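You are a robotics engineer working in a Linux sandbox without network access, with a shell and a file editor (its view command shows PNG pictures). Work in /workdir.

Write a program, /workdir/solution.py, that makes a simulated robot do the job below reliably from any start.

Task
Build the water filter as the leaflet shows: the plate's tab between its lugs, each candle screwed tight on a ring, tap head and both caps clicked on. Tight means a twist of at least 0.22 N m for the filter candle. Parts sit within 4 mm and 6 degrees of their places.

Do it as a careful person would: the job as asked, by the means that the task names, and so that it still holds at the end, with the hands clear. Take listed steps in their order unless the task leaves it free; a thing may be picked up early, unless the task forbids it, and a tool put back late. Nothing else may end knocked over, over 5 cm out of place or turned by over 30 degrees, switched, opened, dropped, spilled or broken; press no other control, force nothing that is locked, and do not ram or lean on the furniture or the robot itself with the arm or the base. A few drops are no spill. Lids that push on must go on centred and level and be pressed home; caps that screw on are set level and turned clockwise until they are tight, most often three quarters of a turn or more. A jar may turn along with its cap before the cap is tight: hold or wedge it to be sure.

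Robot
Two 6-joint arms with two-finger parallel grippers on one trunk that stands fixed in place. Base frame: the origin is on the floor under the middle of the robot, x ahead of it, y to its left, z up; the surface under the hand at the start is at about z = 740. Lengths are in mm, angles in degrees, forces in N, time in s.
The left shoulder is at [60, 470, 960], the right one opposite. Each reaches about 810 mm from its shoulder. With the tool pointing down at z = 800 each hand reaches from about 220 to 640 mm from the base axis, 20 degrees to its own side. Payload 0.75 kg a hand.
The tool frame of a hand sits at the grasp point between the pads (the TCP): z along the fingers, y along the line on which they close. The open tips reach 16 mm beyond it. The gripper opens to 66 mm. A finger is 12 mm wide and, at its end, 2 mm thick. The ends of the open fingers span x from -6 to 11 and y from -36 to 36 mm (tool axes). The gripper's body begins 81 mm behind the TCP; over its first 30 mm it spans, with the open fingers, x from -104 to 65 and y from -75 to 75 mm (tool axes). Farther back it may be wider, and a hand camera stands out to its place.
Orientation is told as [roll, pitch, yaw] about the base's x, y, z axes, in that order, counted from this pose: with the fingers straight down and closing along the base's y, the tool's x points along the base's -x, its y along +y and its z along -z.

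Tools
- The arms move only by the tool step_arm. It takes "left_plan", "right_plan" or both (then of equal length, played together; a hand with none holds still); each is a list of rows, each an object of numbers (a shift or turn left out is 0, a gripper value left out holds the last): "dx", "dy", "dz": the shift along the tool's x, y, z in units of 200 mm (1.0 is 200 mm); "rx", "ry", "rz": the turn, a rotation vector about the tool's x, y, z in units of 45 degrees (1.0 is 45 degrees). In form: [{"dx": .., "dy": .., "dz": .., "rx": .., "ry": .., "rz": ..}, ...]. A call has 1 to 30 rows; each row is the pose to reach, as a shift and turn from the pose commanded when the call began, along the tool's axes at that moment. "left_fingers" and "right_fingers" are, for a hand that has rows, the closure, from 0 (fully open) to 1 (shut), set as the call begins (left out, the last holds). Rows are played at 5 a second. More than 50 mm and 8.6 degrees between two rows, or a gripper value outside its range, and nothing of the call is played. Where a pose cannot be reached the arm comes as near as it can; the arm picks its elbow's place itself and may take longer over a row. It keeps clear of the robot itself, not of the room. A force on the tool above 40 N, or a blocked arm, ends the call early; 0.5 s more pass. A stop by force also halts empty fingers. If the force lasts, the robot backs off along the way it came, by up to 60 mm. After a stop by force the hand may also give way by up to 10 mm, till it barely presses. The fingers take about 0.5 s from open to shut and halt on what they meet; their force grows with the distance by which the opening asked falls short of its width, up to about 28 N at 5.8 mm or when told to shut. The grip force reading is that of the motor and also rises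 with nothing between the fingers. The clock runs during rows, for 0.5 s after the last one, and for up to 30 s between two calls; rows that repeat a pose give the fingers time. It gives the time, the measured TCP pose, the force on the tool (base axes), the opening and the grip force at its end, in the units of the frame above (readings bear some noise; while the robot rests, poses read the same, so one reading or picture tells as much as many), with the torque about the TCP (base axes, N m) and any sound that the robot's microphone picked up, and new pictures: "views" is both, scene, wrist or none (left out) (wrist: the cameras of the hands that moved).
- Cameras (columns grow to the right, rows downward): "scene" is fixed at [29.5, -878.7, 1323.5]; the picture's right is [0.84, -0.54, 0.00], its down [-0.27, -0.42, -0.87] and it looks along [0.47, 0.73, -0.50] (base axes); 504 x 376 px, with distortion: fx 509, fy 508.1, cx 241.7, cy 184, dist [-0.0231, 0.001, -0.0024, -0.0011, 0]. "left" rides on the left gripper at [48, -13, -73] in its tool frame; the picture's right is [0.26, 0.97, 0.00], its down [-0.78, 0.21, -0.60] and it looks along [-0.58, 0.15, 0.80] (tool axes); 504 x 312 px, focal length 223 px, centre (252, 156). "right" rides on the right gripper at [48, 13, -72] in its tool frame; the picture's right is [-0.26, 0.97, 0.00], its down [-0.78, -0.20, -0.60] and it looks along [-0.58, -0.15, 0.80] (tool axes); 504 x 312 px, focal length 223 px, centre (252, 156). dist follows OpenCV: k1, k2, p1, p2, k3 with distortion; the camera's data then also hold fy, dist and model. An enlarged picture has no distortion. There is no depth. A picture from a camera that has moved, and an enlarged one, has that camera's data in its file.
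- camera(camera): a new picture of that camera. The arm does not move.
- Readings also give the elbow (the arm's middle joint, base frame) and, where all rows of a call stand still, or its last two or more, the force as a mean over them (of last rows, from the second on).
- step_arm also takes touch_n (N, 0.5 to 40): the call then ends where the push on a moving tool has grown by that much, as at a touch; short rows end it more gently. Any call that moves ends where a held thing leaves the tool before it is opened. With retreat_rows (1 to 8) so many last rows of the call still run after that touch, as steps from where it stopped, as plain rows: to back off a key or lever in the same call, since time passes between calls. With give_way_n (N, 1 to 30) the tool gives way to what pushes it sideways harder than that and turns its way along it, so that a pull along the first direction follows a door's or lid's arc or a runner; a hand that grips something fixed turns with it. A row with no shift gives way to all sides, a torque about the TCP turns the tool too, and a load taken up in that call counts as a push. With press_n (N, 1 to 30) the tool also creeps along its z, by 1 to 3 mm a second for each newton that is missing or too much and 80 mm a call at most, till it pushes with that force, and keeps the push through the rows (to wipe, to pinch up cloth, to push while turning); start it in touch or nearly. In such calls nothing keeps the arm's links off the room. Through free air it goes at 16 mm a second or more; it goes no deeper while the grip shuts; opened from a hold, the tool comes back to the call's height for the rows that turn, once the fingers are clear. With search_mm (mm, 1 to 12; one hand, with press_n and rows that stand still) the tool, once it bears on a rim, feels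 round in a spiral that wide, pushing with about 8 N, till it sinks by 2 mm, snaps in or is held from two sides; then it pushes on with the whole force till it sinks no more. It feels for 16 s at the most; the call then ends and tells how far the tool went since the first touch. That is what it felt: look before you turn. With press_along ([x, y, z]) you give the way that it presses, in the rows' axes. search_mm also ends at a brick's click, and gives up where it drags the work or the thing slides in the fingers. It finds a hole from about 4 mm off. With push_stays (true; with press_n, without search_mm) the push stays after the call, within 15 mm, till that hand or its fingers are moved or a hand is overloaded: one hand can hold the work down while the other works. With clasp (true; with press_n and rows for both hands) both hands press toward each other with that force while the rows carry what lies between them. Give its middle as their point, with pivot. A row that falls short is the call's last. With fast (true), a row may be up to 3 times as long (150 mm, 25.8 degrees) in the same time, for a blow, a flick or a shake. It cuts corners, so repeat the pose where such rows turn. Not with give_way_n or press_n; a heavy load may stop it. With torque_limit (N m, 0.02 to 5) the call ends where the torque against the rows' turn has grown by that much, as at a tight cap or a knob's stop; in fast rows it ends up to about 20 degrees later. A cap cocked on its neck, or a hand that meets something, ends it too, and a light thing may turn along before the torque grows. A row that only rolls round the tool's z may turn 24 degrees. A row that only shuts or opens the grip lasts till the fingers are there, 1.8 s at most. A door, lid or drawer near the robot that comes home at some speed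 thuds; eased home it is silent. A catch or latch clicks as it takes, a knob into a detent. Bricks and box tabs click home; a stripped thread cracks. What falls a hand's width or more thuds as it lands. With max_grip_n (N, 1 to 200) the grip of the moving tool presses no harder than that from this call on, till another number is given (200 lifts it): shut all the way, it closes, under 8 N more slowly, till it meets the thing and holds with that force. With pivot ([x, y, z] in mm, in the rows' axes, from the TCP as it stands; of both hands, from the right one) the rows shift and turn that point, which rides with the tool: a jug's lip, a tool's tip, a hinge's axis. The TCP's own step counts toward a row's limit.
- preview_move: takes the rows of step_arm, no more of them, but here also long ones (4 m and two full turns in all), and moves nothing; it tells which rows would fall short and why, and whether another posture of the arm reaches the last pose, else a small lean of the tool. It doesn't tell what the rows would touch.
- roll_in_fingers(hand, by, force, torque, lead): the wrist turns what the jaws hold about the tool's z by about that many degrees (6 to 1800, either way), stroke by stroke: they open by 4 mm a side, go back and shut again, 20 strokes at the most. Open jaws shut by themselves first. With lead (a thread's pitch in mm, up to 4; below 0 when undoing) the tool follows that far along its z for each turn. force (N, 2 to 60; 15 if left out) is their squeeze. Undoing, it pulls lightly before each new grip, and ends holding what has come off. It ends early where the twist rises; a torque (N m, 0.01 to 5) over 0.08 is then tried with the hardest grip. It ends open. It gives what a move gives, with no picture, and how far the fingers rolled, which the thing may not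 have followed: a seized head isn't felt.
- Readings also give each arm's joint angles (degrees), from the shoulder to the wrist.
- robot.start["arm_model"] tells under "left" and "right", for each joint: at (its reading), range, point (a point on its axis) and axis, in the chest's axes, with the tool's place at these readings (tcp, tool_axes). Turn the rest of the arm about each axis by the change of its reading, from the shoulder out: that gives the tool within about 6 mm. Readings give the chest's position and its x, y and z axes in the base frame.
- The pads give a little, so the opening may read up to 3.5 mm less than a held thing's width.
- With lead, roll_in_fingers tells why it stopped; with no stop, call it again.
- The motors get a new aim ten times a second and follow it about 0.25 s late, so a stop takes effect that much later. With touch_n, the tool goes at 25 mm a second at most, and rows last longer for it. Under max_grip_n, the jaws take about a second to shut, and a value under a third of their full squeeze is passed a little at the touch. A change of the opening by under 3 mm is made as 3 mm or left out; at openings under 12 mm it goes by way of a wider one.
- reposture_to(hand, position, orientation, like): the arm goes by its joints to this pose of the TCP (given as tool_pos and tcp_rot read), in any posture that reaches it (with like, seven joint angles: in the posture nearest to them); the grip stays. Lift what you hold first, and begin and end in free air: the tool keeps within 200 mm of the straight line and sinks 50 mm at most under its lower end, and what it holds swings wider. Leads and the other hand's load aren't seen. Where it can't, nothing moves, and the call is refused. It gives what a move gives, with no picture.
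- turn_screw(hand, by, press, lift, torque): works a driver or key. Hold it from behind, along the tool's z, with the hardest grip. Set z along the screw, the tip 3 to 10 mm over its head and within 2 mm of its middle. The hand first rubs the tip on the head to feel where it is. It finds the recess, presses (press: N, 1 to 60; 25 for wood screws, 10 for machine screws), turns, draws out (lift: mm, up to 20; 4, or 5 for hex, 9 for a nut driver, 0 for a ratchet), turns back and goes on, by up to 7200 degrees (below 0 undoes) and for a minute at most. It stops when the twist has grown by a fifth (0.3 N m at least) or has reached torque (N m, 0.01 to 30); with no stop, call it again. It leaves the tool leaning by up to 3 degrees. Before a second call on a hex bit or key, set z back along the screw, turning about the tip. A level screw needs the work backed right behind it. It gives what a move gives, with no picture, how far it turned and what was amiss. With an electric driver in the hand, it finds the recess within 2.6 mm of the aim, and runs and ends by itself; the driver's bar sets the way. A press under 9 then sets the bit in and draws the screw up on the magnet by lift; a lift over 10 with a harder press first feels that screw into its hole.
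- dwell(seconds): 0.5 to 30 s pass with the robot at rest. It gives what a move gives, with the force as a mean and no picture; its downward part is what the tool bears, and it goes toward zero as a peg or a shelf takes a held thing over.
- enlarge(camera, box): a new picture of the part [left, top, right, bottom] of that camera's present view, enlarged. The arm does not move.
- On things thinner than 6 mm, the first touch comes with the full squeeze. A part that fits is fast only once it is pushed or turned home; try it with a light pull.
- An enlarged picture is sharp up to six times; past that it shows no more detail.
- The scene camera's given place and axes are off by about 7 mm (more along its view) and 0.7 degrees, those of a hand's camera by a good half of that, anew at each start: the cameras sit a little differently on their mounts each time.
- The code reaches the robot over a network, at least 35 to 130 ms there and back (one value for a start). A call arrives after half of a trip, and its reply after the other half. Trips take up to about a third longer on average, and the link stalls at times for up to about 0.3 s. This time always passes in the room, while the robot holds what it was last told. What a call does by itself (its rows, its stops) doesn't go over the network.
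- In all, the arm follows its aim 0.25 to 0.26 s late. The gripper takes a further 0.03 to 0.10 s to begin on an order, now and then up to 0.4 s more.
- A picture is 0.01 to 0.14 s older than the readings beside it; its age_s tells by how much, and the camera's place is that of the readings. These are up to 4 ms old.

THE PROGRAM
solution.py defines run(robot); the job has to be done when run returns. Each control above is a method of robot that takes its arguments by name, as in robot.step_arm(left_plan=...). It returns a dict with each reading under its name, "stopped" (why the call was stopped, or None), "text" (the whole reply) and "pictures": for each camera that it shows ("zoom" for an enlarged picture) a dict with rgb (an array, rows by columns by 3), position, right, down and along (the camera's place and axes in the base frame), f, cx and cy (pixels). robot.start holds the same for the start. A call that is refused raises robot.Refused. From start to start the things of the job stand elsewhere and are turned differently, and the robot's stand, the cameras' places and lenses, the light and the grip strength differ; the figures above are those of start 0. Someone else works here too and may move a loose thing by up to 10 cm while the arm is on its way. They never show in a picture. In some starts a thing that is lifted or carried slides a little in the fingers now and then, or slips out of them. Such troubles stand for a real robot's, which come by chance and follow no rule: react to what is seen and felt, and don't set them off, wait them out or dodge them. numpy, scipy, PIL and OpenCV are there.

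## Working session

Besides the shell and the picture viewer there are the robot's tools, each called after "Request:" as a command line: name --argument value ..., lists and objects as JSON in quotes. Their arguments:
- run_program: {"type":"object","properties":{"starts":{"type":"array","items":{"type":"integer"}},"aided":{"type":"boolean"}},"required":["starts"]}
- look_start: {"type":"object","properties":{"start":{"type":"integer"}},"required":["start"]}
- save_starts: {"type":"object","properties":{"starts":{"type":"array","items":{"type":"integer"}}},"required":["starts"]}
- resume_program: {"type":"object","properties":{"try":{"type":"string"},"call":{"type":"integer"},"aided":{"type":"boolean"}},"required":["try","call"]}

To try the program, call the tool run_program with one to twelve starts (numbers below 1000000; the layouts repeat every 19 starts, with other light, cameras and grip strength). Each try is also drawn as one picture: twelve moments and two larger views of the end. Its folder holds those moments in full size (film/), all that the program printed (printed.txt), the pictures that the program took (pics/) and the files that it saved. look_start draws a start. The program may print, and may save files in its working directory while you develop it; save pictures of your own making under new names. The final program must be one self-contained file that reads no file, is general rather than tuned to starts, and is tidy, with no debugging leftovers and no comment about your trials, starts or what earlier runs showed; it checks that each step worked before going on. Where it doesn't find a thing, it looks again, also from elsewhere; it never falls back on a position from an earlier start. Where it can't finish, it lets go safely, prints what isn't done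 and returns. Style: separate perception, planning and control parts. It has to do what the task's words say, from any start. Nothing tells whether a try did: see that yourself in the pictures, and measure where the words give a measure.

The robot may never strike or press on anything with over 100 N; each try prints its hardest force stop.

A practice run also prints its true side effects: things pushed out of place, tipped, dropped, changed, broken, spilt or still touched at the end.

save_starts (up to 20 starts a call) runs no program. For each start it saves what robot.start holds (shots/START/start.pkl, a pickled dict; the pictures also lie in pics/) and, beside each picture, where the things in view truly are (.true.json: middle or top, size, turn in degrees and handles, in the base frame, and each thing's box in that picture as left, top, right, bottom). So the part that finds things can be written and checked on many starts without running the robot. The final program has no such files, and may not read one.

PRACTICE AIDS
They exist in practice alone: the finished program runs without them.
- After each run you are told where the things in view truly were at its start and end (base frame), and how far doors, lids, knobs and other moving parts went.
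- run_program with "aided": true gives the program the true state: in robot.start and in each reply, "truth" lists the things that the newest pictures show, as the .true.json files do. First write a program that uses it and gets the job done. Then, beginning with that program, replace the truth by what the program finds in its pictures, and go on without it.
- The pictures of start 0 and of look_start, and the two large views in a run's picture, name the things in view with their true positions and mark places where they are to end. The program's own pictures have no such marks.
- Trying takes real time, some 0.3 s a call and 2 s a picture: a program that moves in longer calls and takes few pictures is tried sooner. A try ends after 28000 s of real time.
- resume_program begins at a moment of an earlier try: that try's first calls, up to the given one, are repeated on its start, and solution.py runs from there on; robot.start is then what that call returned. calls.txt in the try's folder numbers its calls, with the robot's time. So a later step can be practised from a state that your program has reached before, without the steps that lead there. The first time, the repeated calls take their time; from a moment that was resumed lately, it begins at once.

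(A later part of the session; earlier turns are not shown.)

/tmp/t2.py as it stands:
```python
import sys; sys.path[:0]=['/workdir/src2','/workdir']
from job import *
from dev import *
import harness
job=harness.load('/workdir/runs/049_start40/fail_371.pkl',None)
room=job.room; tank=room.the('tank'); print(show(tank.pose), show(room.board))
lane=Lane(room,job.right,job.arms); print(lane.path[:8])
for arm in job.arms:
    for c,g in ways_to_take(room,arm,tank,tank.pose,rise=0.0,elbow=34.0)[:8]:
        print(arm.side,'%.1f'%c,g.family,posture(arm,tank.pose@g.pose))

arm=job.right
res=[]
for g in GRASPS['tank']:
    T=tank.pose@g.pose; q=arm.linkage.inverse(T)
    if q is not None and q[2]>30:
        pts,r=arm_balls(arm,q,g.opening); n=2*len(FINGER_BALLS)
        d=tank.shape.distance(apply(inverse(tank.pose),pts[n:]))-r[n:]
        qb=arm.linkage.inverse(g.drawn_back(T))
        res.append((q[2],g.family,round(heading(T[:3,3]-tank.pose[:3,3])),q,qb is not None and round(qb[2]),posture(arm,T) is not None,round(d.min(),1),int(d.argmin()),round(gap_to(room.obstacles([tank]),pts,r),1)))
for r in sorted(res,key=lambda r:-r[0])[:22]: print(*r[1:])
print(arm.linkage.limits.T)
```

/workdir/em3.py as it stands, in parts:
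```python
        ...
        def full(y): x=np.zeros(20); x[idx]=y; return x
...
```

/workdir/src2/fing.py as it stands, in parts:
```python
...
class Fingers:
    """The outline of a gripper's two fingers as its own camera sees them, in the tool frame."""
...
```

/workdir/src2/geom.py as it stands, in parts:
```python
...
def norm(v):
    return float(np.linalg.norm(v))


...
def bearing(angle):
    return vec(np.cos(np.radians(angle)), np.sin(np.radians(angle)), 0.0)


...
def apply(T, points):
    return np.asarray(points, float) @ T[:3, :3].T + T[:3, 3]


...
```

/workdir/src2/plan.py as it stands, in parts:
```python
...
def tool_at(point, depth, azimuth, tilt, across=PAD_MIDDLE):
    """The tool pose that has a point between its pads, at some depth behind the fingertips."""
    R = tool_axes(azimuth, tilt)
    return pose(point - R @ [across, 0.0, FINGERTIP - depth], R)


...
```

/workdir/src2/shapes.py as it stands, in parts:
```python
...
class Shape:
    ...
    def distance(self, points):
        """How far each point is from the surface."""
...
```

```bash
cd /workdir && cat src2/room.py && cat src2/parts.py src2/devlog.py ed.py
```

```text
from parts import *
from arm import *

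# =============================================================================
# Planning: what is in the way
# =============================================================================

# Balls (x, y, z, radius) that cover a finger, y counted from its pad, and the rest of the hand, in the tool frame.
FINGER_BALLS = np.array([(x, y, z, r) for xs, y, z, r in [
    ((1, 6.5), 1, 14.2, 2.3), ((0, 7), 2.3, 8, 3.2), ((-3, 3, 9), 3.5, 1, 4), ((-5, 2, 9), 6, -8, 6),
    ((-7, 1, 9), 9, -19, 8), ((-8, 9), 12, -32, 11), ((-10, 4, 17), 14, -48, 13), ((-8, 12), 14, -68, 14)] for x in xs])
HAND_BALLS = np.array([(x, y, -98, 19) for x in (-15, 15) for y in (-60, -30, 0, 30, 60)] + [
    (0, 0, -125, 38), (0, 0, -160, 36), (0, 0, -200, 38), (48, -12, -78, 18), (48, 12, -78, 18), (35, 0, -95, 18),
    (-80, 0, -120, 32), (-50, 0, -135, 24)], float)
FOREARM_RADIUS = 38.0
CRUISE = 900.0  # hand and load travel above this height, which clears the loose parts even if they have been moved

# Furniture: the robot's own stand in the base frame, the leaflet and the wall behind the board in the board's frame.
ROBOT_STAND = Shape(boxes=[("", (-200, -600, 0), (205, 600, 825))])
LEAFLET_STAND, LEAFLET_POSE = Shape(boxes=[("", (0, -60, 0), (150, 600, 330))]), pose([185.0, 0.0, -12.0], rot_y(22.0))
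WALL = Shape(boxes=[("", (310, -1000, -12), (500, 1000, 800))])


# How far a part may be from the pose expected of it: shifts (mm) and turns (degrees) along the base axes.
STANDING = vec(30.0, 30.0, 0.6, 0.2, 0.2, 10.0)
SEATED = vec(30.0, 30.0, 1.0, 0.4, 0.4, 10.0)
LOOSE = vec(30.0, 30.0, 6.0, 6.0, 6.0, 10.0)


class Part:
    """A part as far as it is known. It is lost till it has been found, and has a seat once it is fitted."""

    def __init__(self, kind, T, shape=None):
        self.kind, self.shape = kind, shape or SHAPES[kind]
        self.seat, self.lost = None, True
        self.expect(T, LOOSE)

    def expect(self, T, spread):
        """Begins a new stay: earlier sightings no longer tell where the part is."""
        self.stay = Stay(self.shape, T, spread)

    def renew(self, T=None):
        """Begins a new stay that rests as the last one did, after the part may have slid."""
        T = self.pose if T is None else T
        self.expect(slid(self.stay.expected, T), self.stay.spread)
        self.stay.pose = T

    def rests_like(self, T, spread):
        """Takes the height and the lean that are expected in this stay from pose T."""
        self.stay.expected, self.stay.spread = slid(T, self.pose), spread

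    @property
    def pose(self):
        return self.stay.pose

    @property
    def centre(self):
        return apply(self.pose, self.shape.centre)

    @property
    def lean(self):
        return angle_between(axis_of(self.pose), UP)


class Room:
    """What is known to stand on the table."""

    reserved = ()  # shapes and poses that nothing may be set down on

    def __init__(self):
        self.board, self.holders = None, []
        self.parts = [Part(kind, pose(UP * BOARD_TOP)) for kind in INVENTORY]

    def of_kind(self, kind):
        return [part for part in self.parts if part.kind == kind]

    def the(self, kind):
        return self.of_kind(kind)[0]

    def stack(self):
        return [part for part in self.parts if part.kind == "tank" or part.seat is not None]

    def datum(self):
        """The part of the filter that shows best from above."""
        return [part for part in self.stack() if part.kind in ("tank", "plate", "lid")][-1]

    def open_seat(self):
        """The seat that is to be filled next."""
        return next(seat for seat in LEAFLET if all(part.seat is not seat for part in self.parts))

    def deck(self, points):
        """The height of the filter's top under each point; beyond its rim, the rim's."""
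        datum = self.datum()
        beyond = np.linalg.norm((points - place_of(datum.pose))[..., :2], axis=-1) > 83.0
        return datum.pose[2, 3] + DECKS[datum.kind] + 8.5 * beyond

    def support(self, point):
        """The height of what a thing would come to rest on if it dropped from a point."""
        datum = self.datum()
        over_filter = datum.kind in DECKS and norm((point - place_of(datum.pose))[:2]) < 83.0
        return float(self.deck(point) if over_filter else self.ground(point))

    def move_stack(self, before, after, without=()):
        """Moves the filter's parts along with one of them, which has slid from one pose to another."""
        for part in self.stack():
            if part not in without:
                part.renew(slid(before, after) @ inverse(before) @ part.pose)

    def fog(self):
        """The height up to which the parts that are lost may stand anywhere."""
        return max([(part.pose[2, 3] if part.seat else BOARD_TOP) + part.shape.hull[:, 2].max()
                    for part in self.parts if part.lost], default=TABLE_TOP)

    def seat_pose(self, seat):
        return self.the(seat.carrier).pose @ pose(seat.place)

    def on_board(self, points):
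        """The points in the board's frame."""
        return apply(inverse(self.board), points)

    def ground(self, points, margin=0.0):
        """The height of the board or the table under each point."""
        if self.board is None:
            return np.full(np.shape(points)[:-1], BOARD_TOP)
        over = (np.abs(self.on_board(points)[..., :2]) < BOARD_HALF + np.asarray(margin)[..., None]).all(-1)
        return np.where(over, BOARD_TOP, TABLE_TOP)

    def things(self, without=()):
        return ([(part.shape, part.pose) for part in self.parts if part not in without and not part.lost]
                + [(shape, pose([*stay.pose[:2, 3], BOARD_TOP])) for shape, stay in self.holders])

    def strays(self):
        """The lost parts at the places where they were last known to be."""
        return [(part.shape, part.pose) for part in self.parts if part.lost and part.centre[:2].any()]

    @property
    def leaflet(self):
        return LEAFLET_STAND, self.board @ LEAFLET_POSE

    def obstacles(self, without=()):
        behind = [] if self.board is None else [self.leaflet, (WALL, self.board)]
        tall_strays = [(shape, T) for shape, T in self.strays() if shape.size > 50.0]
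        return self.things(without) + tall_strays + [(ROBOT_STAND, pose())] + behind


def outline_of(shape, T, spacing=12.0):
    """Points round the ground that a shape covers."""
    corners = cv2.convexHull(apply(T, shape.hull)[:, :2].astype(np.float32))[:, 0]
    corners = np.vstack([corners, corners[0]])
    lengths = np.r_[0.0, np.cumsum(np.linalg.norm(np.diff(corners, axis=0), axis=1))]
    steps = np.linspace(0.0, lengths[-1], int(lengths[-1] / spacing) + 8, endpoint=False)
    return np.c_[np.interp(steps, lengths, corners[:, 0]), np.interp(steps, lengths, corners[:, 1])]


def gap_to(obstacles, points, radii, enough=40.0):
    """The smallest gap between some balls and the obstacles, if it is less than enough."""
    for shape, T in obstacles:
        local = apply(inverse(T), points)
        near = np.linalg.norm(local - shape.centre, axis=1) - radii < shape.size + enough
        if near.any():
            enough = min(enough, float((shape.distance(local[near]) - radii[near]).min()))
    return enough


def arm_balls(arm, q, opening):
    """Centres and radii of the balls that cover the fingers, the hand and the forearm, in that order."""
    elbow, wrist, tool = arm.linkage.chain(q)
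    finger = FINGER_BALLS + [0.0, opening / 2, 0.0, 0.0]
    hand = np.vstack([finger, finger * [1, -1, 1, 1], HAND_BALLS])
    forearm = np.linspace(wrist, elbow, 8)[1:]
    return np.vstack([apply(tool, hand[:, :3]), forearm]), np.r_[hand[:, 3], np.full(len(forearm), FOREARM_RADIUS)]


def posture(arm, T):
    """Joint angles for a tool pose, if they are well clear of the joints' ends and of singular postures."""
    q = arm.linkage.inverse(T)
    if q is None:
        return None
    low, high = arm.linkage.limits.T
    inside = ((q > low + 4.0) & (q < high - 4.0)).all()
    return q if inside and 28.0 < q[2] < 150.0 and abs(q[3]) < 115.0 and q[4] > 14.0 else None


def loaded_balls(arm, q, opening=None, load=None):
    """The arm's balls, and the points of a load (part, pose in the tool frame) or else of what it holds."""
    points, radii = arm_balls(arm, q, arm.opening if opening is None else opening)
    part, in_hand = load or (arm.held, arm.in_hand)
    if part is None:
        return points, radii
    skin = apply(arm.linkage.forward(q) @ in_hand, part.shape.skin)
    return np.vstack([points, skin]), np.r_[radii, np.zeros(len(skin))]


def lowest(arm, q):
    points, radii = loaded_balls(arm, q)
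    return float((points[:, 2] - radii).min())


def free_gap(room, arm, q, opening=None, load=None):
    """The gap that the arm and its load have to everything that is known, at this posture."""
    points, radii = loaded_balls(arm, q, opening, load)
    above = float((points[:, 2] - radii - room.ground(points, radii + 10.0)).min())
    return min(above, gap_to(room.obstacles([load[0] if load else arm.held]), points, radii))


def joint_line(a, b, step=4.0):
    count = int(np.abs((b - a) * [1.0, 1.0, 1.0, 0.7, 0.7, 0.55]).max() / step) + 1
    return list(np.linspace(a, b, count + 1)[1:])


def route(room, arm, goal):
    """A joint path from the arm's posture to the goal, with a wide margin to all things if there is one."""
    for margin, give in ((28.0, 2.0), (14.0, 5.0)):
        path = route_with_margin(room, arm, goal, margin, give)
        if path is not None:
            return path
    raise Setback(f"the {arm.side} arm has no free way")


def route_with_margin(room, arm, goal, margin, give):
    """A path that keeps high and has this margin, or about its ends as much as they have less some give; or None."""
    start, floor = arm.joints, max(CRUISE, room.fog() + 15.0)
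    ends = [(place_of(arm.linkage.forward(q)), free_gap(room, arm, q) - give) for q in (start, goal)]

    def clear(a, b):
        for q in joint_line(a, b, 2.0):
            tcp = place_of(arm.linkage.forward(q))
            if free_gap(room, arm, q) < min([margin] + [gap + 0.15 * norm((tcp - end)[:2]) for end, gap in ends]):
                return False
            if lowest(arm, q) < floor and min(norm((tcp - end)[:2]) for end, _ in ends) > 70.0:
                return False
        return True

    def ways_out(q):
        """Paths that lift the tool from a posture, higher and higher, drawn in to the shoulder where they must."""
        path, T = [q], arm.linkage.forward(q)
        inward = unit((arm.linkage.shoulder - place_of(T)) * [1.0, 1.0, 0.0])
        yield path
        for _ in range(14):
            for shift in (UP * 30.0, UP * 25.0 + inward * 15.0, UP * 15.0 + inward * 25.0):
                higher = posture(arm, shifted(T, shift))
                if higher is not None and clear(path[-1], higher):
                    path, T = path + [higher], shifted(T, shift)
                    break
            else:
                return
            yield path

    if clear(start, goal):
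        return joint_line(start, goal)
    outs, ins = list(ways_out(start)), list(ways_out(goal))

    def height(path):
        return arm.linkage.forward(path[-1])[2, 3]

    levels = np.arange(min(height(outs[0]), height(ins[0])) + 30.0, max(height(outs[-1]), height(ins[-1])) + 30.0, 30.0)
    tried = set()
    for level in levels:
        out, into = (min(paths, key=lambda path: abs(height(path) - level)) for paths in (outs, ins))
        if (len(out), len(into)) not in tried:
            tried.add((len(out), len(into)))
            if clear(out[-1], into[-1]):
                return out[1:] + joint_line(out[-1], into[-1]) + into[-2::-1]
    rng = np.random.default_rng(0)
    for _ in range(60):
        via = (outs[-1][-1] + ins[-1][-1]) / 2 + rng.normal(size=6) * [15, 15, 15, 5, 10, 5] + [0, -15, 0, 0, 0, 0]
        if posture(arm, arm.linkage.forward(via)) is not None and clear(outs[-1][-1], via) and clear(via, ins[-1][-1]):
            return outs[-1][1:] + joint_line(outs[-1][-1], via) + joint_line(via, ins[-1][-1]) + ins[-1][-2::-1]
    return None


def look_pose(arm, target, distance, R):
    """The tool pose with these axes whose camera has the target at that distance, just short of the fingertips."""
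    eye = place_of(arm.mount)
    sight = unit(vec(0.0, 0.0, 62.0) - eye)
    return pose(target - R @ (eye + sight * distance), R)


def looks_at(room, arm, target, distance, wish):
    """Free postures that look at the target, first those that are nearest to the wished side, tilt and roll."""
    ahead = heading(target - arm.linkage.shoulder)
    options = [(side, tilt, wish[2] * share, far) for side in (-40, -20, 0, 20, 40) for tilt in range(-20, 61, 10)
               for share in (1.0, 0.5) for far in (1.0, 1.3, 1.7, 2.2)]
    options.sort(key=lambda o: abs(o[0] - wish[0]) / 2 + abs(o[1] - wish[1]) + abs(o[2] - wish[2]) / 3 + 50 * (o[3] - 1))
    for side, tilt, roll, far in options:
        q = posture(arm, look_pose(arm, target, distance * far, tool_axes(ahead + side, tilt) @ rot_z(roll)))
        if q is not None and q[2] > 44.0 and lowest(arm, q) > room.fog() + 20.0 and free_gap(room, arm, q) > 30.0:
            yield q


def find_look(room, arm, target, distance, wish, share_seen=lambda tool: 1.0):
    """The first posture to look from that shows enough of what is to be seen, or else the best of the first few."""
    best = -1.0, None
    for q in itertools.islice(looks_at(room, arm, target, distance, wish), 16):
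        best = max(best, (share_seen(arm.linkage.forward(q)), q), key=lambda look: look[0])
        if best[0] > 0.6:
            break
    if best[1] is None:
        raise Setback(f"the {arm.side} arm finds no place to look from")
    return best[1]
from shapes import *

# =============================================================================
# The parts. Each part's frame has z = 0 at its foot; +x points to the tank's tap and the plate's tab.
# =============================================================================

TABLE_TOP, BOARD_TOP = 740.0, 752.0
BOARD_HALF = vec(170.0, 420.0)
TABLE_SEAM = -580.0  # where the next table begins, to the right of the board's middle
SOCKET = vec(127.6, 0.0, 0.0)
STUDS = [bearing(a) * 46.0 for a in (60.0, 180.0, 300.0)]
STUD_PROFILE = [(5.9, 17.2), (5.9, 34.5), (5.2, 35.5), (5.2, 37.2), (0.0, 37.2)]

SHAPES = {
    "tank": Shape(
        [("white", (0, 0), [(88.7, 3), (82, 72)]),
         ("blue", (0, 0), [(82, 72), (82, 78.8)]),
         ("white", (0, 0), [(82, 78.8), (82, 185), (78.6, 185), (78.6, 79), (0, 79)]),
         ("white", SOCKET[:2], [(5.6, 67), (6.6, 80), (12.9, 91), (12.9, 125.4), (9.5, 125.4), (9.5, 111), (0, 111)]),
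         ("white", SOCKET[:2], [(31.3, 5.2), (31.3, 14.3), (0, 14.3)])],
        [("blue", (80, -20.2, 171.5), (99.7, 20.2, 182.9)), ("blue", (87.7, -20.2, 182.9), (99.7, -13.8, 192.7)),
         ("blue", (87.7, 13.8, 182.9), (99.7, 20.2, 192.7)), ("white", (80, -39, 2), (164.5, 39, 5.2))]),
    "plate": Shape(
        [("blue", (0, 0), [(0, 0), (76, 0), (77, 9.6), (86, 9.6), (86, 25.7), (84.4, 25.7), (83, 17.2), (6.7, 17.2),
                           (6.7, 54), (5, 57), (0, 57)])]
        + [("white", stud[:2], STUD_PROFILE) for stud in STUDS],
        [("blue", (84, -11.7, 9.8), (103.7, 11.7, 16.3))]),
    "ring": Shape([("red", (0, 0), [(7.2, 0), (17, 0), (17, 4.6), (7.2, 4.6), (7.2, 0)])]),
    "barrel": Shape([("glass", (0, 0), [(78.5, 2), (82, 2), (82, 134.3), (78.5, 134.3)])], clear=True),
    "lid": Shape([("white", (0, 0), [(76, 0), (76, 8.4), (85, 8.4), (85, 13), (27.8, 13), (27.8, 29), (24.7, 29), (24.7, 7.4)])]),
    "strainer": Shape([("steel", (0, 0), [(0, 0), (21, 0), (23.4, 3), (23.4, 28), (28.2, 28), (28.2, 31.6), (23.5, 31.6),
                                          (23.5, 42), (20.4, 42), (20.4, 2), (0, 2)])]),
    "candle": Shape([("white", (0, 0), [(6.5, 0), (24.5, 0), (24.5, 16.1), (23.9, 16.1)]),
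                     ("beige", (0, 0), [(23.9, 16.1), (23.9, 86.8), (20.4, 97.2), (10, 101.8), (0, 103)])]),
    "dust cap": Shape([("blue", (0, 0), [(0, 0.4), (28, 0.4), (28, 11.7), (26, 16), (0, 16)])]),
    "tap head": Shape([("white", (0, 0), [(0, 0), (7.2, 0), (8.5, 2), (8.5, 12.7)]),
                       ("blue", (0, 0), [(8.5, 12.7), (14.7, 12.7), (14.7, 22.9), (11.5, 28), (0, 28)])]),
    "vent cap": Shape([("grey", (0, 0), [(0, 0), (11, 0), (11, 13.1), (8, 18), (0, 18)])]),
}

TAB = Shape(boxes=SHAPES["plate"].boxes)

# The parts in the order in which they are looked for: the large ones first, as they hide the others.
INVENTORY = ["tank", "plate", "lid", "barrel"] + ["candle"] * 3 + ["ring"] * 3 + ["dust cap", "tap head", "strainer", "vent cap"]
KEYED = ("tank", "plate")

# The height of the level top that a part offers to things that drop onto the filter.
DECKS = {"plate": 17.2, "lid": 13.0}

# What holds a part ready on the board, and how high it holds it.
HOLDERS = {"ring": (Shape([("", (0, 0), [(5.2, 0), (5.2, 16), (0, 16)])]), 7.5),
           "tap head": (Shape([("", (0, 0), [(13.5, 0), (13.5, 12.5), (0, 12.5)])]), 0.0)}

# The leans of a part's axis at which it can rest on a level top, besides upright.
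OTHER_RESTS = {"candle": (90.5,), "strainer": (80.0, 180.0), "tap head": (90.0, 180.0), "vent cap": (90.0, 180.0),
               "dust cap": (180.0,)}


class Seat:
    """Where a part sits on its carrier, and the heights over that place at which things happen to it.

    At rise it clears all the rest, at entry it begins to slide in, below inside it cannot go astray any more,
    and at catch it meets its snap or thread.
    """

    def __init__(self, kind, carrier, place, entry, catch=0.0, rise=0.0):
        self.kind, self.carrier, self.place, self.entry, self.catch = kind, carrier, place, entry, catch
        self.rise = max(rise, entry) + 25.0
        self.inside = catch + 3.5 if entry < 18.0 else 10.0
        self.screws = kind == "candle"
        self.clicks = catch > 0.0 and not self.screws


LEAFLET = ([Seat("tap head", "tank", SOCKET + UP * 112.8, 13.0, catch=3.0),
            Seat("plate", "tank", UP * 175.6, 10.0),
            Seat("vent cap", "plate", UP * 45.8, 11.5, catch=3.0)]
           + [Seat("ring", "plate", stud + UP * 17.0, 20.0) for stud in STUDS]
           + [Seat("candle", "plate", stud + UP * 21.8, 16.0, catch=6.3) for stud in STUDS]
           + [Seat("barrel", "plate", UP * 17.2, 9.0, rise=112.0),
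              Seat("lid", "barrel", UP * 126.6, 9.0),
              Seat("strainer", "lid", UP * 1.0, 28.0),
              Seat("dust cap", "strainer", UP * 31.6, 11.0, catch=3.0)])


def rest_pose(shape, spot, lean=0.0, yaw=0.0):
    """The pose of a shape that rests on a level top with its middle over the spot."""
    T = pose(R=rot_z(yaw) @ rot_y(lean))
    middle = apply(T, shape.centre)
    lowest = apply(T, shape.hull)[:, 2].min() if lean else 0.0
    return shifted(T, spot - [middle[0], middle[1], lowest])
"""Development only: logging patches and the checkpoint runner."""
from job import *
from dev import *
import watch, work, harness, glob, contextlib, traceback, os
N=[0]; PICS=[True]
KIND={id(v):k for k,v in SHAPES.items()}
_best=watch.best_fit
def logged(shape,guesses,view,slack,spread,pivot=None,reach=0.0):
    t=time.process_time(); f=_best(shape,guesses,view,slack,spread,pivot,reach); N[0]+=1; kind=KIND.get(id(shape),'whole')
    if PICS[0]: cv2.imwrite(f'm{N[0]:03d}{kind[:4].strip()}.jpg',draw(view,[(shape,f.pose)]))
    print(f'  m{N[0]} {"hand " if pivot is not None else ""}{kind} {f.score:.2f}/{f.share:.2f} d',difference(f.pose,guesses[0]),'%.1fs'%(time.process_time()-t))
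    return f
watch.best_fit=logged
_glide=Arm.glide
def glide(self,T,step=25.,**o):
    h=self.tool[2,3]; _glide(self,T,step,**o); d=difference(self.tool,T)
    if abs(T[2,3]-h)<9 and ('push' in o or self.force[2]>9): print('    g z %.1f miss'%self.tool[2,3],d,'F',self.force,('push %.0f'%norm(o['push'])) if 'push' in o else '')
Arm.glide=glide
_roll=Arm.roll
def roll(self,a,*r,**o):
    r=_roll(self,a,*r,**o); print('     roll %.0f -> %.1f M %.2f z %.1f'%(a,self.joints[5],self.moment[2],self.tool[2,3]),self.force,r or ''); return r
Arm.roll=roll
def trace(cls,name,fmt=None,after=None):
    old=getattr(cls,name)
    def new(*a,**k):
        t=time.process_time()
        if fmt: print(' >',name,fmt(*a,**k))
        r=old(*a,**k)
        if after: print(' <',name,after(r,*a,**k),'%.0fs'%(time.process_time()-t))
        return r
    setattr(cls,name,new)
import job as J
trace(Job,'identify',None,lambda r,s,p,g:(p.kind,r,len(g),show(g[0]),show(p.pose)))
trace(Job,'review',lambda s,p:(p.kind,show(p.pose)))
trace(Job,'take_hold',lambda s,a,p,g:(a.side,p.kind,g.family,show(p.pose),'call',a.robot.n),lambda r,s,a,p,g:('open',a.opening))
trace(Job,'set_down',lambda s,a,g:(a.side,show(g.pose)))
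trace(Job,'lower',None,lambda r,*a,**k:'%.1f'%r)
trace(Job,'press',None,lambda r,s,a,x:(r,a.sounds))
trace(Arm,'feel_empty_grip',None,lambda r,a:a.empty_opening)
import find
trace(watch,'tab_score',None,lambda r,*a:'%.2f'%r)
trace(Job,'put_away',lambda s,a:a.side); trace(Job,'let_down',lambda s,a:a.side)
trace(J,'next_transfer',None,lambda r,room,arms,b,p,g:r and (r.arm.side,'%.1f'%r.cost,r.grasp.family,r.goal is g))
trace(Lane,'next_drag',None,lambda r,*a:(r[0].side,r[1].family,len(r[2]),show(r[2][-1])))
_heave=Job.heave
def heave(s,arm,poses):
    _heave(s,arm,poses); want=poses[-1]@inverse(arm.grasp.pose); tr=''
    if 'truth' in arm.robot.start:
        tr=[t for t in arm.robot.camera(camera=arm.side)['truth'] if t['name']=='filter tank']
        tr=tr and (difference(true_pose(tr[0]),arm.tool@inverse(arm.grasp.pose))[[0,1,2,5]],tr[0]['tilt'])
    print('    heave miss',difference(arm.tool,poses[-1]),'F',arm.force,'el %.0f open %.1f'%(arm.joints[2],arm.opening),'true slip',tr)
Job.heave=heave
trace(J,'sits_well',None,lambda r,room,p,seat,fast:('SEATED',p.kind,r,fast,show(inverse(room.seat_pose(seat))@p.pose)))
_hook=Job.hook_in
def hook(s,arm,seat,home):
    def tr(tag):
        T=arm.robot.camera(camera=arm.side).get('truth',[]); b=[t for t in T if t['name']=='filter barrel']; c=[t['centre'] for t in T if t['name']=='filter candle']
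        if b and len(c)==3:
            near=unit((place_of(arm.tool)-place_of(arm.tool@arm.in_hand))*[1,1,0]); d=np.array(b[0]['centre'])-np.mean(c,0)
            e=apply(arm.tool@arm.in_hand,SHAPES['barrel'].centre)-place_of(s.room.seat_pose(seat))
            print('    hook',tag,'true near %.1f side %.1f z %.1f tilt'%(d@near,d@np.cross(UP,near),d[2]-11),b[0]['tilt'],'believed %.1f %.1f %.1f'%(e@near,e@np.cross(UP,near),e[2]-68),arm.force)
    tr('before'); _hook(s,arm,seat,home); tr('after')
Job.hook_in=hook
_free=Job.free_hands
def free(s):
    harness.dump(s,'fail_%d.pkl'%s.right.robot.n); _free(s)
Job.free_hands=free
_sweep=Job.sweep
def sweep(s,*a,**k):
    v=_sweep(s,*a,**k)
    if s.room.board is None: pickle.dump(([dict(rgb=x.rgb,f=x.f,cx=x.cx,cy=x.cy,pose=x.pose,hidden=x.hidden) for x in v],s.room.the('tank').pose,s.right.robot.start.get('truth')),open('views.pkl','wb'))
    return v
Job.sweep=sweep
def compare(job,truth):
    for t in truth:
        k=NAMES.get(t['name'])
        if k is None: continue
        if k=='board':
            if job.room.board is not None: print('   board',show(job.room.board),show(true_pose(t)))
            continue
        c=np.array(t['centre']); mid=lambda p:apply(p.pose,p.shape.hull)
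        p=min(job.room.of_kind(k),key=lambda p:norm(p.centre-c)); box=(mid(p).min(0)+mid(p).max(0))/2
        d=(place_of(p.pose)-place_of(true_pose(t))) if t['tilt']<1 else box-c
        print('   %-9s'%k,'LOST' if p.lost else '',d,'lean %.1f true %.1f'%(p.lean,t['tilt']),'yaw err %.1f'%wrap(yaw_of(p.pose)-t['yaw']+90) if k in KEYED else '')
def runner(robot,resume=None,last=99):
    robot=harness.Counting(robot); first=0
    with open('log.txt','w',buffering=1) as f, contextlib.redirect_stdout(f):
        try:
            if resume:
                start=os.getcwd().split('_')[-1]
                d='/workdir/runs/%s_%s/'%(resume[0],start)
                ck=d+resume[1]+'.pkl' if isinstance(resume[1],str) else glob.glob(d+'ck%02d_*.pkl'%resume[1])[0]
                job=harness.load(ck,robot); robot.n=int(ck[:-4].split('_')[-1])
                first=max(int(c[-30:].split('ck')[1][:2]) for c in glob.glob(d+'ck*.pkl') if int(c[:-4].split('_')[-1])<=robot.n) if isinstance(resume[1],str) else resume[1]
            else: job=Job(robot)
            steps=job.steps()
            if resume and isinstance(resume[1],str):
                once=[1]; st=steps[first][1]
                def again():
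                    if once: raise Setback('resumed%d'%once.pop())
                    st()
                steps[first]=steps[first][0],again
            for k in range(first,len(steps)+1):
                harness.dump(job,f'ck{k:02d}_{robot.n}.pkl'); print('== step',k,steps[k][0] if k<len(steps) else '','call',robot.n,'t',time.process_time()//1)
                if k==3 and 'truth' in robot.start and not resume: compare(job,robot.start['truth'])
                if k>=last: break
                if k==len(steps) or not job.persist(*steps[k]): job.withdraw(); print('END',k); break
        except Exception: traceback.print_exc(file=f)
    print(''.join(l for l in open('log.txt') if l.startswith(('While','END')) or 'Error' in l)[:600])
def sub(f,a,b):
    f='/workdir/src2/'+f; s=open(f).read(); assert s.count(a)==1,(f,a,s.count(a)); open(f,'w').write(s.replace(a,b))
def stub(resume=None,last=99):
    open('/workdir/solution.py','w').write(f"import sys; sys.path[:0]=['/workdir/src2','/workdir']\nimport devlog\ndef run(robot): devlog.runner(robot,{resume!r},{last})\n")
```

```bash
cd /workdir && grep -n "next_drag\|heave\|While\|review ('tank" runs/049_start40/log.txt | cut -c1-200 | head -30; timeout 300 python3 /tmp/t2.py 2>&1 | cut -c1-160 | head -60
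```

```text
108:While placing the tank: the candle is not where it was.
180: < next_drag ('left', ('wall', -1, 45), 7, '[615.8 59.4 752.0 lean 0.0 yaw 130.3]') 0s
184:    heave miss [ -3.3 -12.6   3.1  -1.2  -0.2  -0.2] F [-24.   10.4   1.1] el 65 open 3.9 true slip (array([ 0.5,  0.2, -5.6,  2.4]), 1)
186:    heave miss [-2.9 -8.7  2.9 -0.2 -0.5 -0.6] F [-32.6  14.4   0.3] el 47 open 3.6 true slip (array([-0.6, -2.8, -2.6,  1.7]), 0)
189: > review ('tank', '[614.3 51.8 752.0 lean 0.0 yaw 129.7]')
194: < next_drag ('left', ('wall', 1, 45), 3, '[625.5 19.8 752.0 lean 0.0 yaw 122.0]') 0s
198:    heave miss [-3.  -4.8 -0.6 -0.4  0.5  0.5] F [-26.4  24.7  -4. ] el 43 open 6.2 true slip (array([-3. , -1.6,  1.5,  3.5]), 0)
202: > review ('tank', '[619.0 11.0 752.0 lean 0.0 yaw 122.4]')
207:While placing the tank: no arm can slide the tank from where it is.
208:While placing the tank: no arm can slide the tank from where it is.
209:While placing the tank: no arm can slide the tank from where it is.
210:While placing the tank: no arm can slide the tank from where it is.
211:While placing the tank: no arm can slide the tank from where it is.
212:While placing the tank: no arm can slide the tank from where it is.
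213:While placing the tank: no arm can slide the tank from where it is.
[615.4 19.1 752.2 lean 0.0 yaw 127.0] [553.4 97.6 752.0 lean 0.0 yaw 1.8]
[[  66.4  -91.6  126.7]
 [  68.8 -100.3  127.2]
 [  69.7 -110.   127.4]
 [  70.  -120.   127.3]
 [  70.  -130.   126.6]
 [  70.  -140.   124.9]
 [  70.  -150.   122.6]
 [  70.  -160.   120.7]]
left 35.1 ('wall', 1, 45) [ 39.6  50.2  48.4  30.1  43.7 -42.9]
left 37.6 ('wall', 1, 45) [ 42.3  51.7  45.6  18.2  40.1 -24.7]
('wall', 1, 66) -61 [ 41.7  51.2  56.1 -72.6  25.5  82.3] 52 True -1.0 14 40.0
('wall', 1, 66) -71 [ 45.   52.1  54.4 -74.4  37.8  88.9] 50 True -1.0 14 40.0
('wall', 1, 66) -51 [ 38.5  52.2  54.1 -56.4  14.6  61.1] 49 True -1.0 14 40.0
('wall', 1, 60) -61 [ 41.3  52.3  50.6 -51.9  29.6  61.9] 44 True -0.6 14 40.0
('wall', 1, 60) -71 [ 44.4  53.   49.3 -59.7  40.3  74.7] 43 True -0.6 14 40.0
('wall', 1, 66) -81 [ 48.   55.   48.7 -72.6  50.6  91.1] 43 True -1.0 14 40.0
('wall', 1, 66) -41 [35.5 55.3 48.1  3.9 11.8 -3.6] 43 False -1.0 14 40.0
('wall', 1, 60) -51 [ 38.3  53.7  48.  -31.3  22.4  36.2] 41 True -0.6 14 40.0
('wall', -1, 66) 165 [ 35.3  55.5  47.7  67.3  52.1 -84.7] 42 True -1.0 13 40.0
('wall', 1, 60) -81 [ 47.3  55.8  43.8 -61.7  52.5  80.9] 36 True -0.6 14 40.0
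('wall', -1, 60) 165 [ 36.1  56.3  42.9  56.7  53.9 -74.9] 35 True -0.6 13 40.0
('wall', 1, 52) -69 [ 42.4  55.2  41.9 -41.   43.5  54.8] 32 True 0.7 14 40.0
('wall', 1, 60) -41 [35.5 57.4 40.7  0.4 23.1 -0.1] 32 True -0.6 14 40.0
('wall', 1, 52) -59 [ 39.6  55.9  40.6 -28.9  37.2  37.3] 30 True 0.7 14 40.0
('wall', 1, 52) -79 [ 45.2  56.9  38.6 -47.4  53.2  66.3] 27 True 0.7 14 40.0
('wall', -1, 52) 163 [ 38.2  57.3  37.9  42.8  54.4 -60.8] 26 True 0.7 13 40.0
('wall', 1, 66) -91 [ 50.7  60.9  37.1 -69.6  64.3  90.1] 29 True -1.0 14 40.0
('wall', 1, 66) -31 [ 32.8  61.4  36.   35.   22.5 -38.1] 27 True -1.0 14 40.0
('wall', -1, 66) 175 [ 32.7  61.8  35.2  64.3  65.9 -83.3] 26 True -1.0 13 40.0
('wall', 1, 52) -49 [ 37.   59.2  34.2 -11.6  36.3  14.8] 17 True 0.7 14 40.0
('wall', 1, 60) -91 [ 49.8  62.1  31.5 -61.   66.3  82.5] False True -0.6 14 40.0
('wall', 1, 45) -69 [ 41.1  59.4  30.7 -28.   52.5  40.7] False True 2.6 14 40.0
[[-175. -104.    2. -175. -105. -175.]
 [ 175.   70.  178.  175.  126.  175.]]
```

```bash
cd /workdir && ls /tmp/*.py | head -30; cat src2/fing.py | head -45; grep -n "def tool_axes" -A8 src2/geom.py
```

```text
/tmp/e1.py
/tmp/e2.py
/tmp/e3.py
/tmp/e4.py
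/tmp/e5.py
/tmp/k.py
/tmp/l.py
/tmp/t.py
/tmp/t1.py
/tmp/t2.py
/tmp/t3.py
/tmp/t4.py
/tmp/t5.py
/tmp/t6.py
/tmp/t7.py
from shapes import *


class Fingers:
    """The outline of a gripper's two fingers as its own camera sees them, in the tool frame."""

    centre, size, clear = vec(0.0, 0.0, 0.0), 45.0, False
    OUTLINE = [((-1.2, 0.0, 16.4), (-21.1, 5.4, -40.0), 20), ((-1.2, 0.0, 16.4), (8.9, 0.0, 16.4), 8),
               ((8.9, 1.2, 16.4), (17.4, 18.6, -25.0), 20)]
    SECTIONS = [(16.4, -1.2, 8.9, 0.0, 1.8), (-31.0, -17.5, 18.7, 1.0, 21.5), (-44.0, -22.0, 28.5, 1.5, 26.0),
                (-54.0, -24.0, 31.5, 1.5, 27.0), (-64.0, -22.0, 27.0, 1.5, 25.0)]

    def __init__(self, opening):
        self.opening = opening

    def _placed(self, points, side):
        return (np.asarray(points, float) + [0.0, self.opening / 2, 0.0]) * [1.0, side, 1.0]

    def edges(self, eye, spacing):
        points, tangents = [], []
        for side in (-1.0, 1.0):
            for start, end, count in self.OUTLINE:
                a, b = self._placed([start, end], side)
                points.append(a + (b - a) * (np.arange(1, count + 1) / (count + 1))[:, None])
                tangents.append(np.tile(unit(b - a), (count, 1)))
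        return np.vstack(points), np.vstack(tangents)

    def pieces(self):
        """Convex pieces that together hold both fingers."""
        cuts = [[(x, y, z) for x in (x0, x1) for y in (y0, y1)] for z, x0, x1, y0, y1 in self.SECTIONS]
        return [self._placed(a + b, side) for side in (-1.0, 1.0) for a, b in zip(cuts, cuts[1:])]


def sight_fingers(view, opening):
    """The fit of the fingers in a view whose pose is in the tool frame; None if they don't show."""
    fingers = Fingers(opening)
    stiffness = stiffness_along(view.pose, [3.0, 3.0, 8.0, 0.25, 0.25, 0.25])
    fits = [fit_shape(fingers, guess, view, stiffness, reach=16, prior=pose())
            for depth in (-14.0, -7.0, 0.0, 7.0, 14.0) for guess in slide_search(fingers, pose(view.pose[:3, 2] * depth), view, 12, 2)]
    best = max(fits, key=lambda fit: fit.score)
    return best if best.score > 0.5 else None
162:def tool_axes(azimuth, tilt=0.0):
163-    """Fingers that lean from straight down towards the azimuth and close level."""
164-    return rot_z(azimuth) @ rot_y(-tilt) @ FINGERS_DOWN
165-
166-
167-def circle(radius, z=0.0, count=24):
168-    a = np.arange(count) * 2.0 * np.pi / count
169-    return np.c_[radius * np.cos(a), radius * np.sin(a), np.full(count, z)]
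```

```bash
cd /workdir && cat > /tmp/t3.py <<'E'
import sys; sys.path[:0]=['/workdir/src2','/workdir']
from job import *
tank=SHAPES['tank']
zs=np.linspace(16.4,-64,81); S=np.array(Fingers.SECTIONS)
for tilt in (45,52,56,60):
  for depth in (16,20,24,28,44):
    out=[]
    for ch in (0,2,4,6,8):
        height=185-depth/2*bearing(tilt)[0]
        T=tool_at(bearing(180)*79.8+UP*height,depth/2,180+90-ch,tilt)
        gap=(tank.distance(apply(T,HAND_BALLS[:,:3]))-HAND_BALLS[:,3]).min()
        lo,hi,deep=[],[],0
        for z in zs:
            x0,x1,rec=[np.interp(-z,-S[:,0],S[:,k]) for k in (1,2,3)]
            for x in np.linspace(x0,x1,7):
                P=apply(T,np.c_[np.full(801,x),np.linspace(-40,40,801),np.full(801,z)])
                r=np.linalg.norm(P[:,:2],axis=1); w=(r>78.6)&(r<82)&(P[:,2]<185)
                if w.any():
                    y=np.linspace(-40,40,801)[w]; lo.append(y.min()+rec); hi.append(y.max()-rec); deep=max(deep,185-P[w,2].min())
        out.append('%5.1f/%4.1f c%4.1f'%(gap,max(hi)-min(lo),(max(hi)+min(lo))/2))
    print(tilt,depth,'deep %.0f'%deep,' | '.join(out))
E
python3 /tmp/t3.py
```

```text
45 16 deep 15  22.6/ 5.7 c 0.8 |  20.8/ 5.0 c 0.3 |  19.0/ 4.4 c-0.0 |  17.2/ 5.0 c 0.1 |  15.5/ 5.6 c 0.1
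45 20 deep 18  20.1/ 6.5 c 1.2 |  18.2/ 5.6 c 0.7 |  16.3/ 4.8 c 0.2 |  14.5/ 5.3 c 0.3 |  12.8/ 5.9 c 0.3
45 24 deep 21  17.6/ 7.4 c 1.6 |  15.7/ 6.4 c 1.1 |  13.8/ 5.5 c 0.6 |  11.9/ 5.5 c 0.4 |  10.1/ 6.3 c 0.5
45 28 deep 24  15.3/ 8.4 c 2.1 |  13.3/ 7.3 c 1.6 |  11.3/ 6.1 c 1.0 |   9.4/ 5.9 c 0.6 |   7.5/ 6.7 c 0.8
45 44 deep 35   7.5/23.8 c10.0 |   5.3/21.1 c 8.6 |   3.2/18.7 c 7.4 |   1.0/16.6 c 6.1 |  -1.3/14.5 c 4.8
52 16 deep 14  19.6/ 6.9 c 1.4 |  17.5/ 6.1 c 0.9 |  15.3/ 5.1 c 0.4 |  13.1/ 5.0 c 0.1 |  11.0/ 5.6 c 0.2
52 20 deep 17  17.6/ 8.3 c 2.1 |  15.4/ 7.2 c 1.5 |  13.2/ 6.2 c 0.9 |  11.0/ 5.3 c 0.3 |   8.8/ 6.0 c 0.4
52 24 deep 19  15.7/ 9.5 c 2.7 |  13.5/ 8.3 c 2.1 |  11.3/ 7.0 c 1.4 |   9.1/ 6.0 c 0.7 |   6.8/ 6.5 c 0.7
52 28 deep 22  14.0/21.4 c 8.7 |  11.8/19.0 c 7.5 |   9.5/16.8 c 6.3 |   7.3/14.8 c 5.1 |   5.0/12.9 c 3.9
52 44 deep 32   8.5/27.9 c12.1 |   6.3/24.9 c10.6 |   4.1/22.1 c 9.1 |   1.9/19.6 c 7.7 |  -0.4/17.4 c 6.3
56 16 deep 14  18.8/ 8.5 c 2.1 |  16.5/ 7.3 c 1.5 |  14.2/ 6.2 c 0.9 |  11.9/ 5.3 c 0.3 |   9.6/ 5.6 c 0.2
56 20 deep 16  17.1/10.1 c 3.0 |  14.8/ 8.7 c 2.3 |  12.5/ 7.6 c 1.6 |  10.2/ 6.5 c 0.9 |   7.8/ 6.0 c 0.4
56 24 deep 18  15.5/25.4 c10.7 |  13.3/22.7 c 9.3 |  11.0/20.1 c 7.9 |   8.6/17.8 c 6.6 |   6.3/15.8 c 5.3
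56 28 deep 21  14.1/31.5 c13.8 |  11.9/28.1 c12.0 |   9.6/25.1 c10.5 |   7.3/22.3 c 8.9 |   4.9/19.8 c 7.4
56 44 deep 29   8.9/30.8 c13.6 |   6.7/27.6 c11.9 |   4.4/24.5 c10.3 |   2.2/21.8 c 8.8 |  -0.1/19.4 c 7.3
60 16 deep 13  18.6/10.7 c 3.2 |  16.3/ 9.2 c 2.5 |  14.0/ 8.0 c 1.8 |  11.6/ 6.9 c 1.1 |   9.2/ 5.9 c 0.3
60 20 deep 15  17.2/34.0 c14.9 |  14.9/30.3 c13.1 |  12.6/27.0 c11.4 |  10.2/24.1 c 9.7 |   7.8/21.4 c 8.1
60 24 deep 17  15.8/36.7 c16.3 |  13.5/32.7 c14.3 |  11.2/29.2 c12.5 |   8.9/26.1 c10.7 |   6.5/23.3 c 9.1
60 28 deep 19  14.4/36.0 c16.0 |  12.1/32.2 c14.1 |   9.8/28.6 c12.3 |   7.5/25.6 c10.5 |   5.2/22.8 c 8.9
60 44 deep 27   6.6/32.5 c14.4 |   6.1/29.0 c12.7 |   4.5/25.8 c11.0 |   2.2/23.0 c 9.4 |  -0.1/20.5 c 7.9
```

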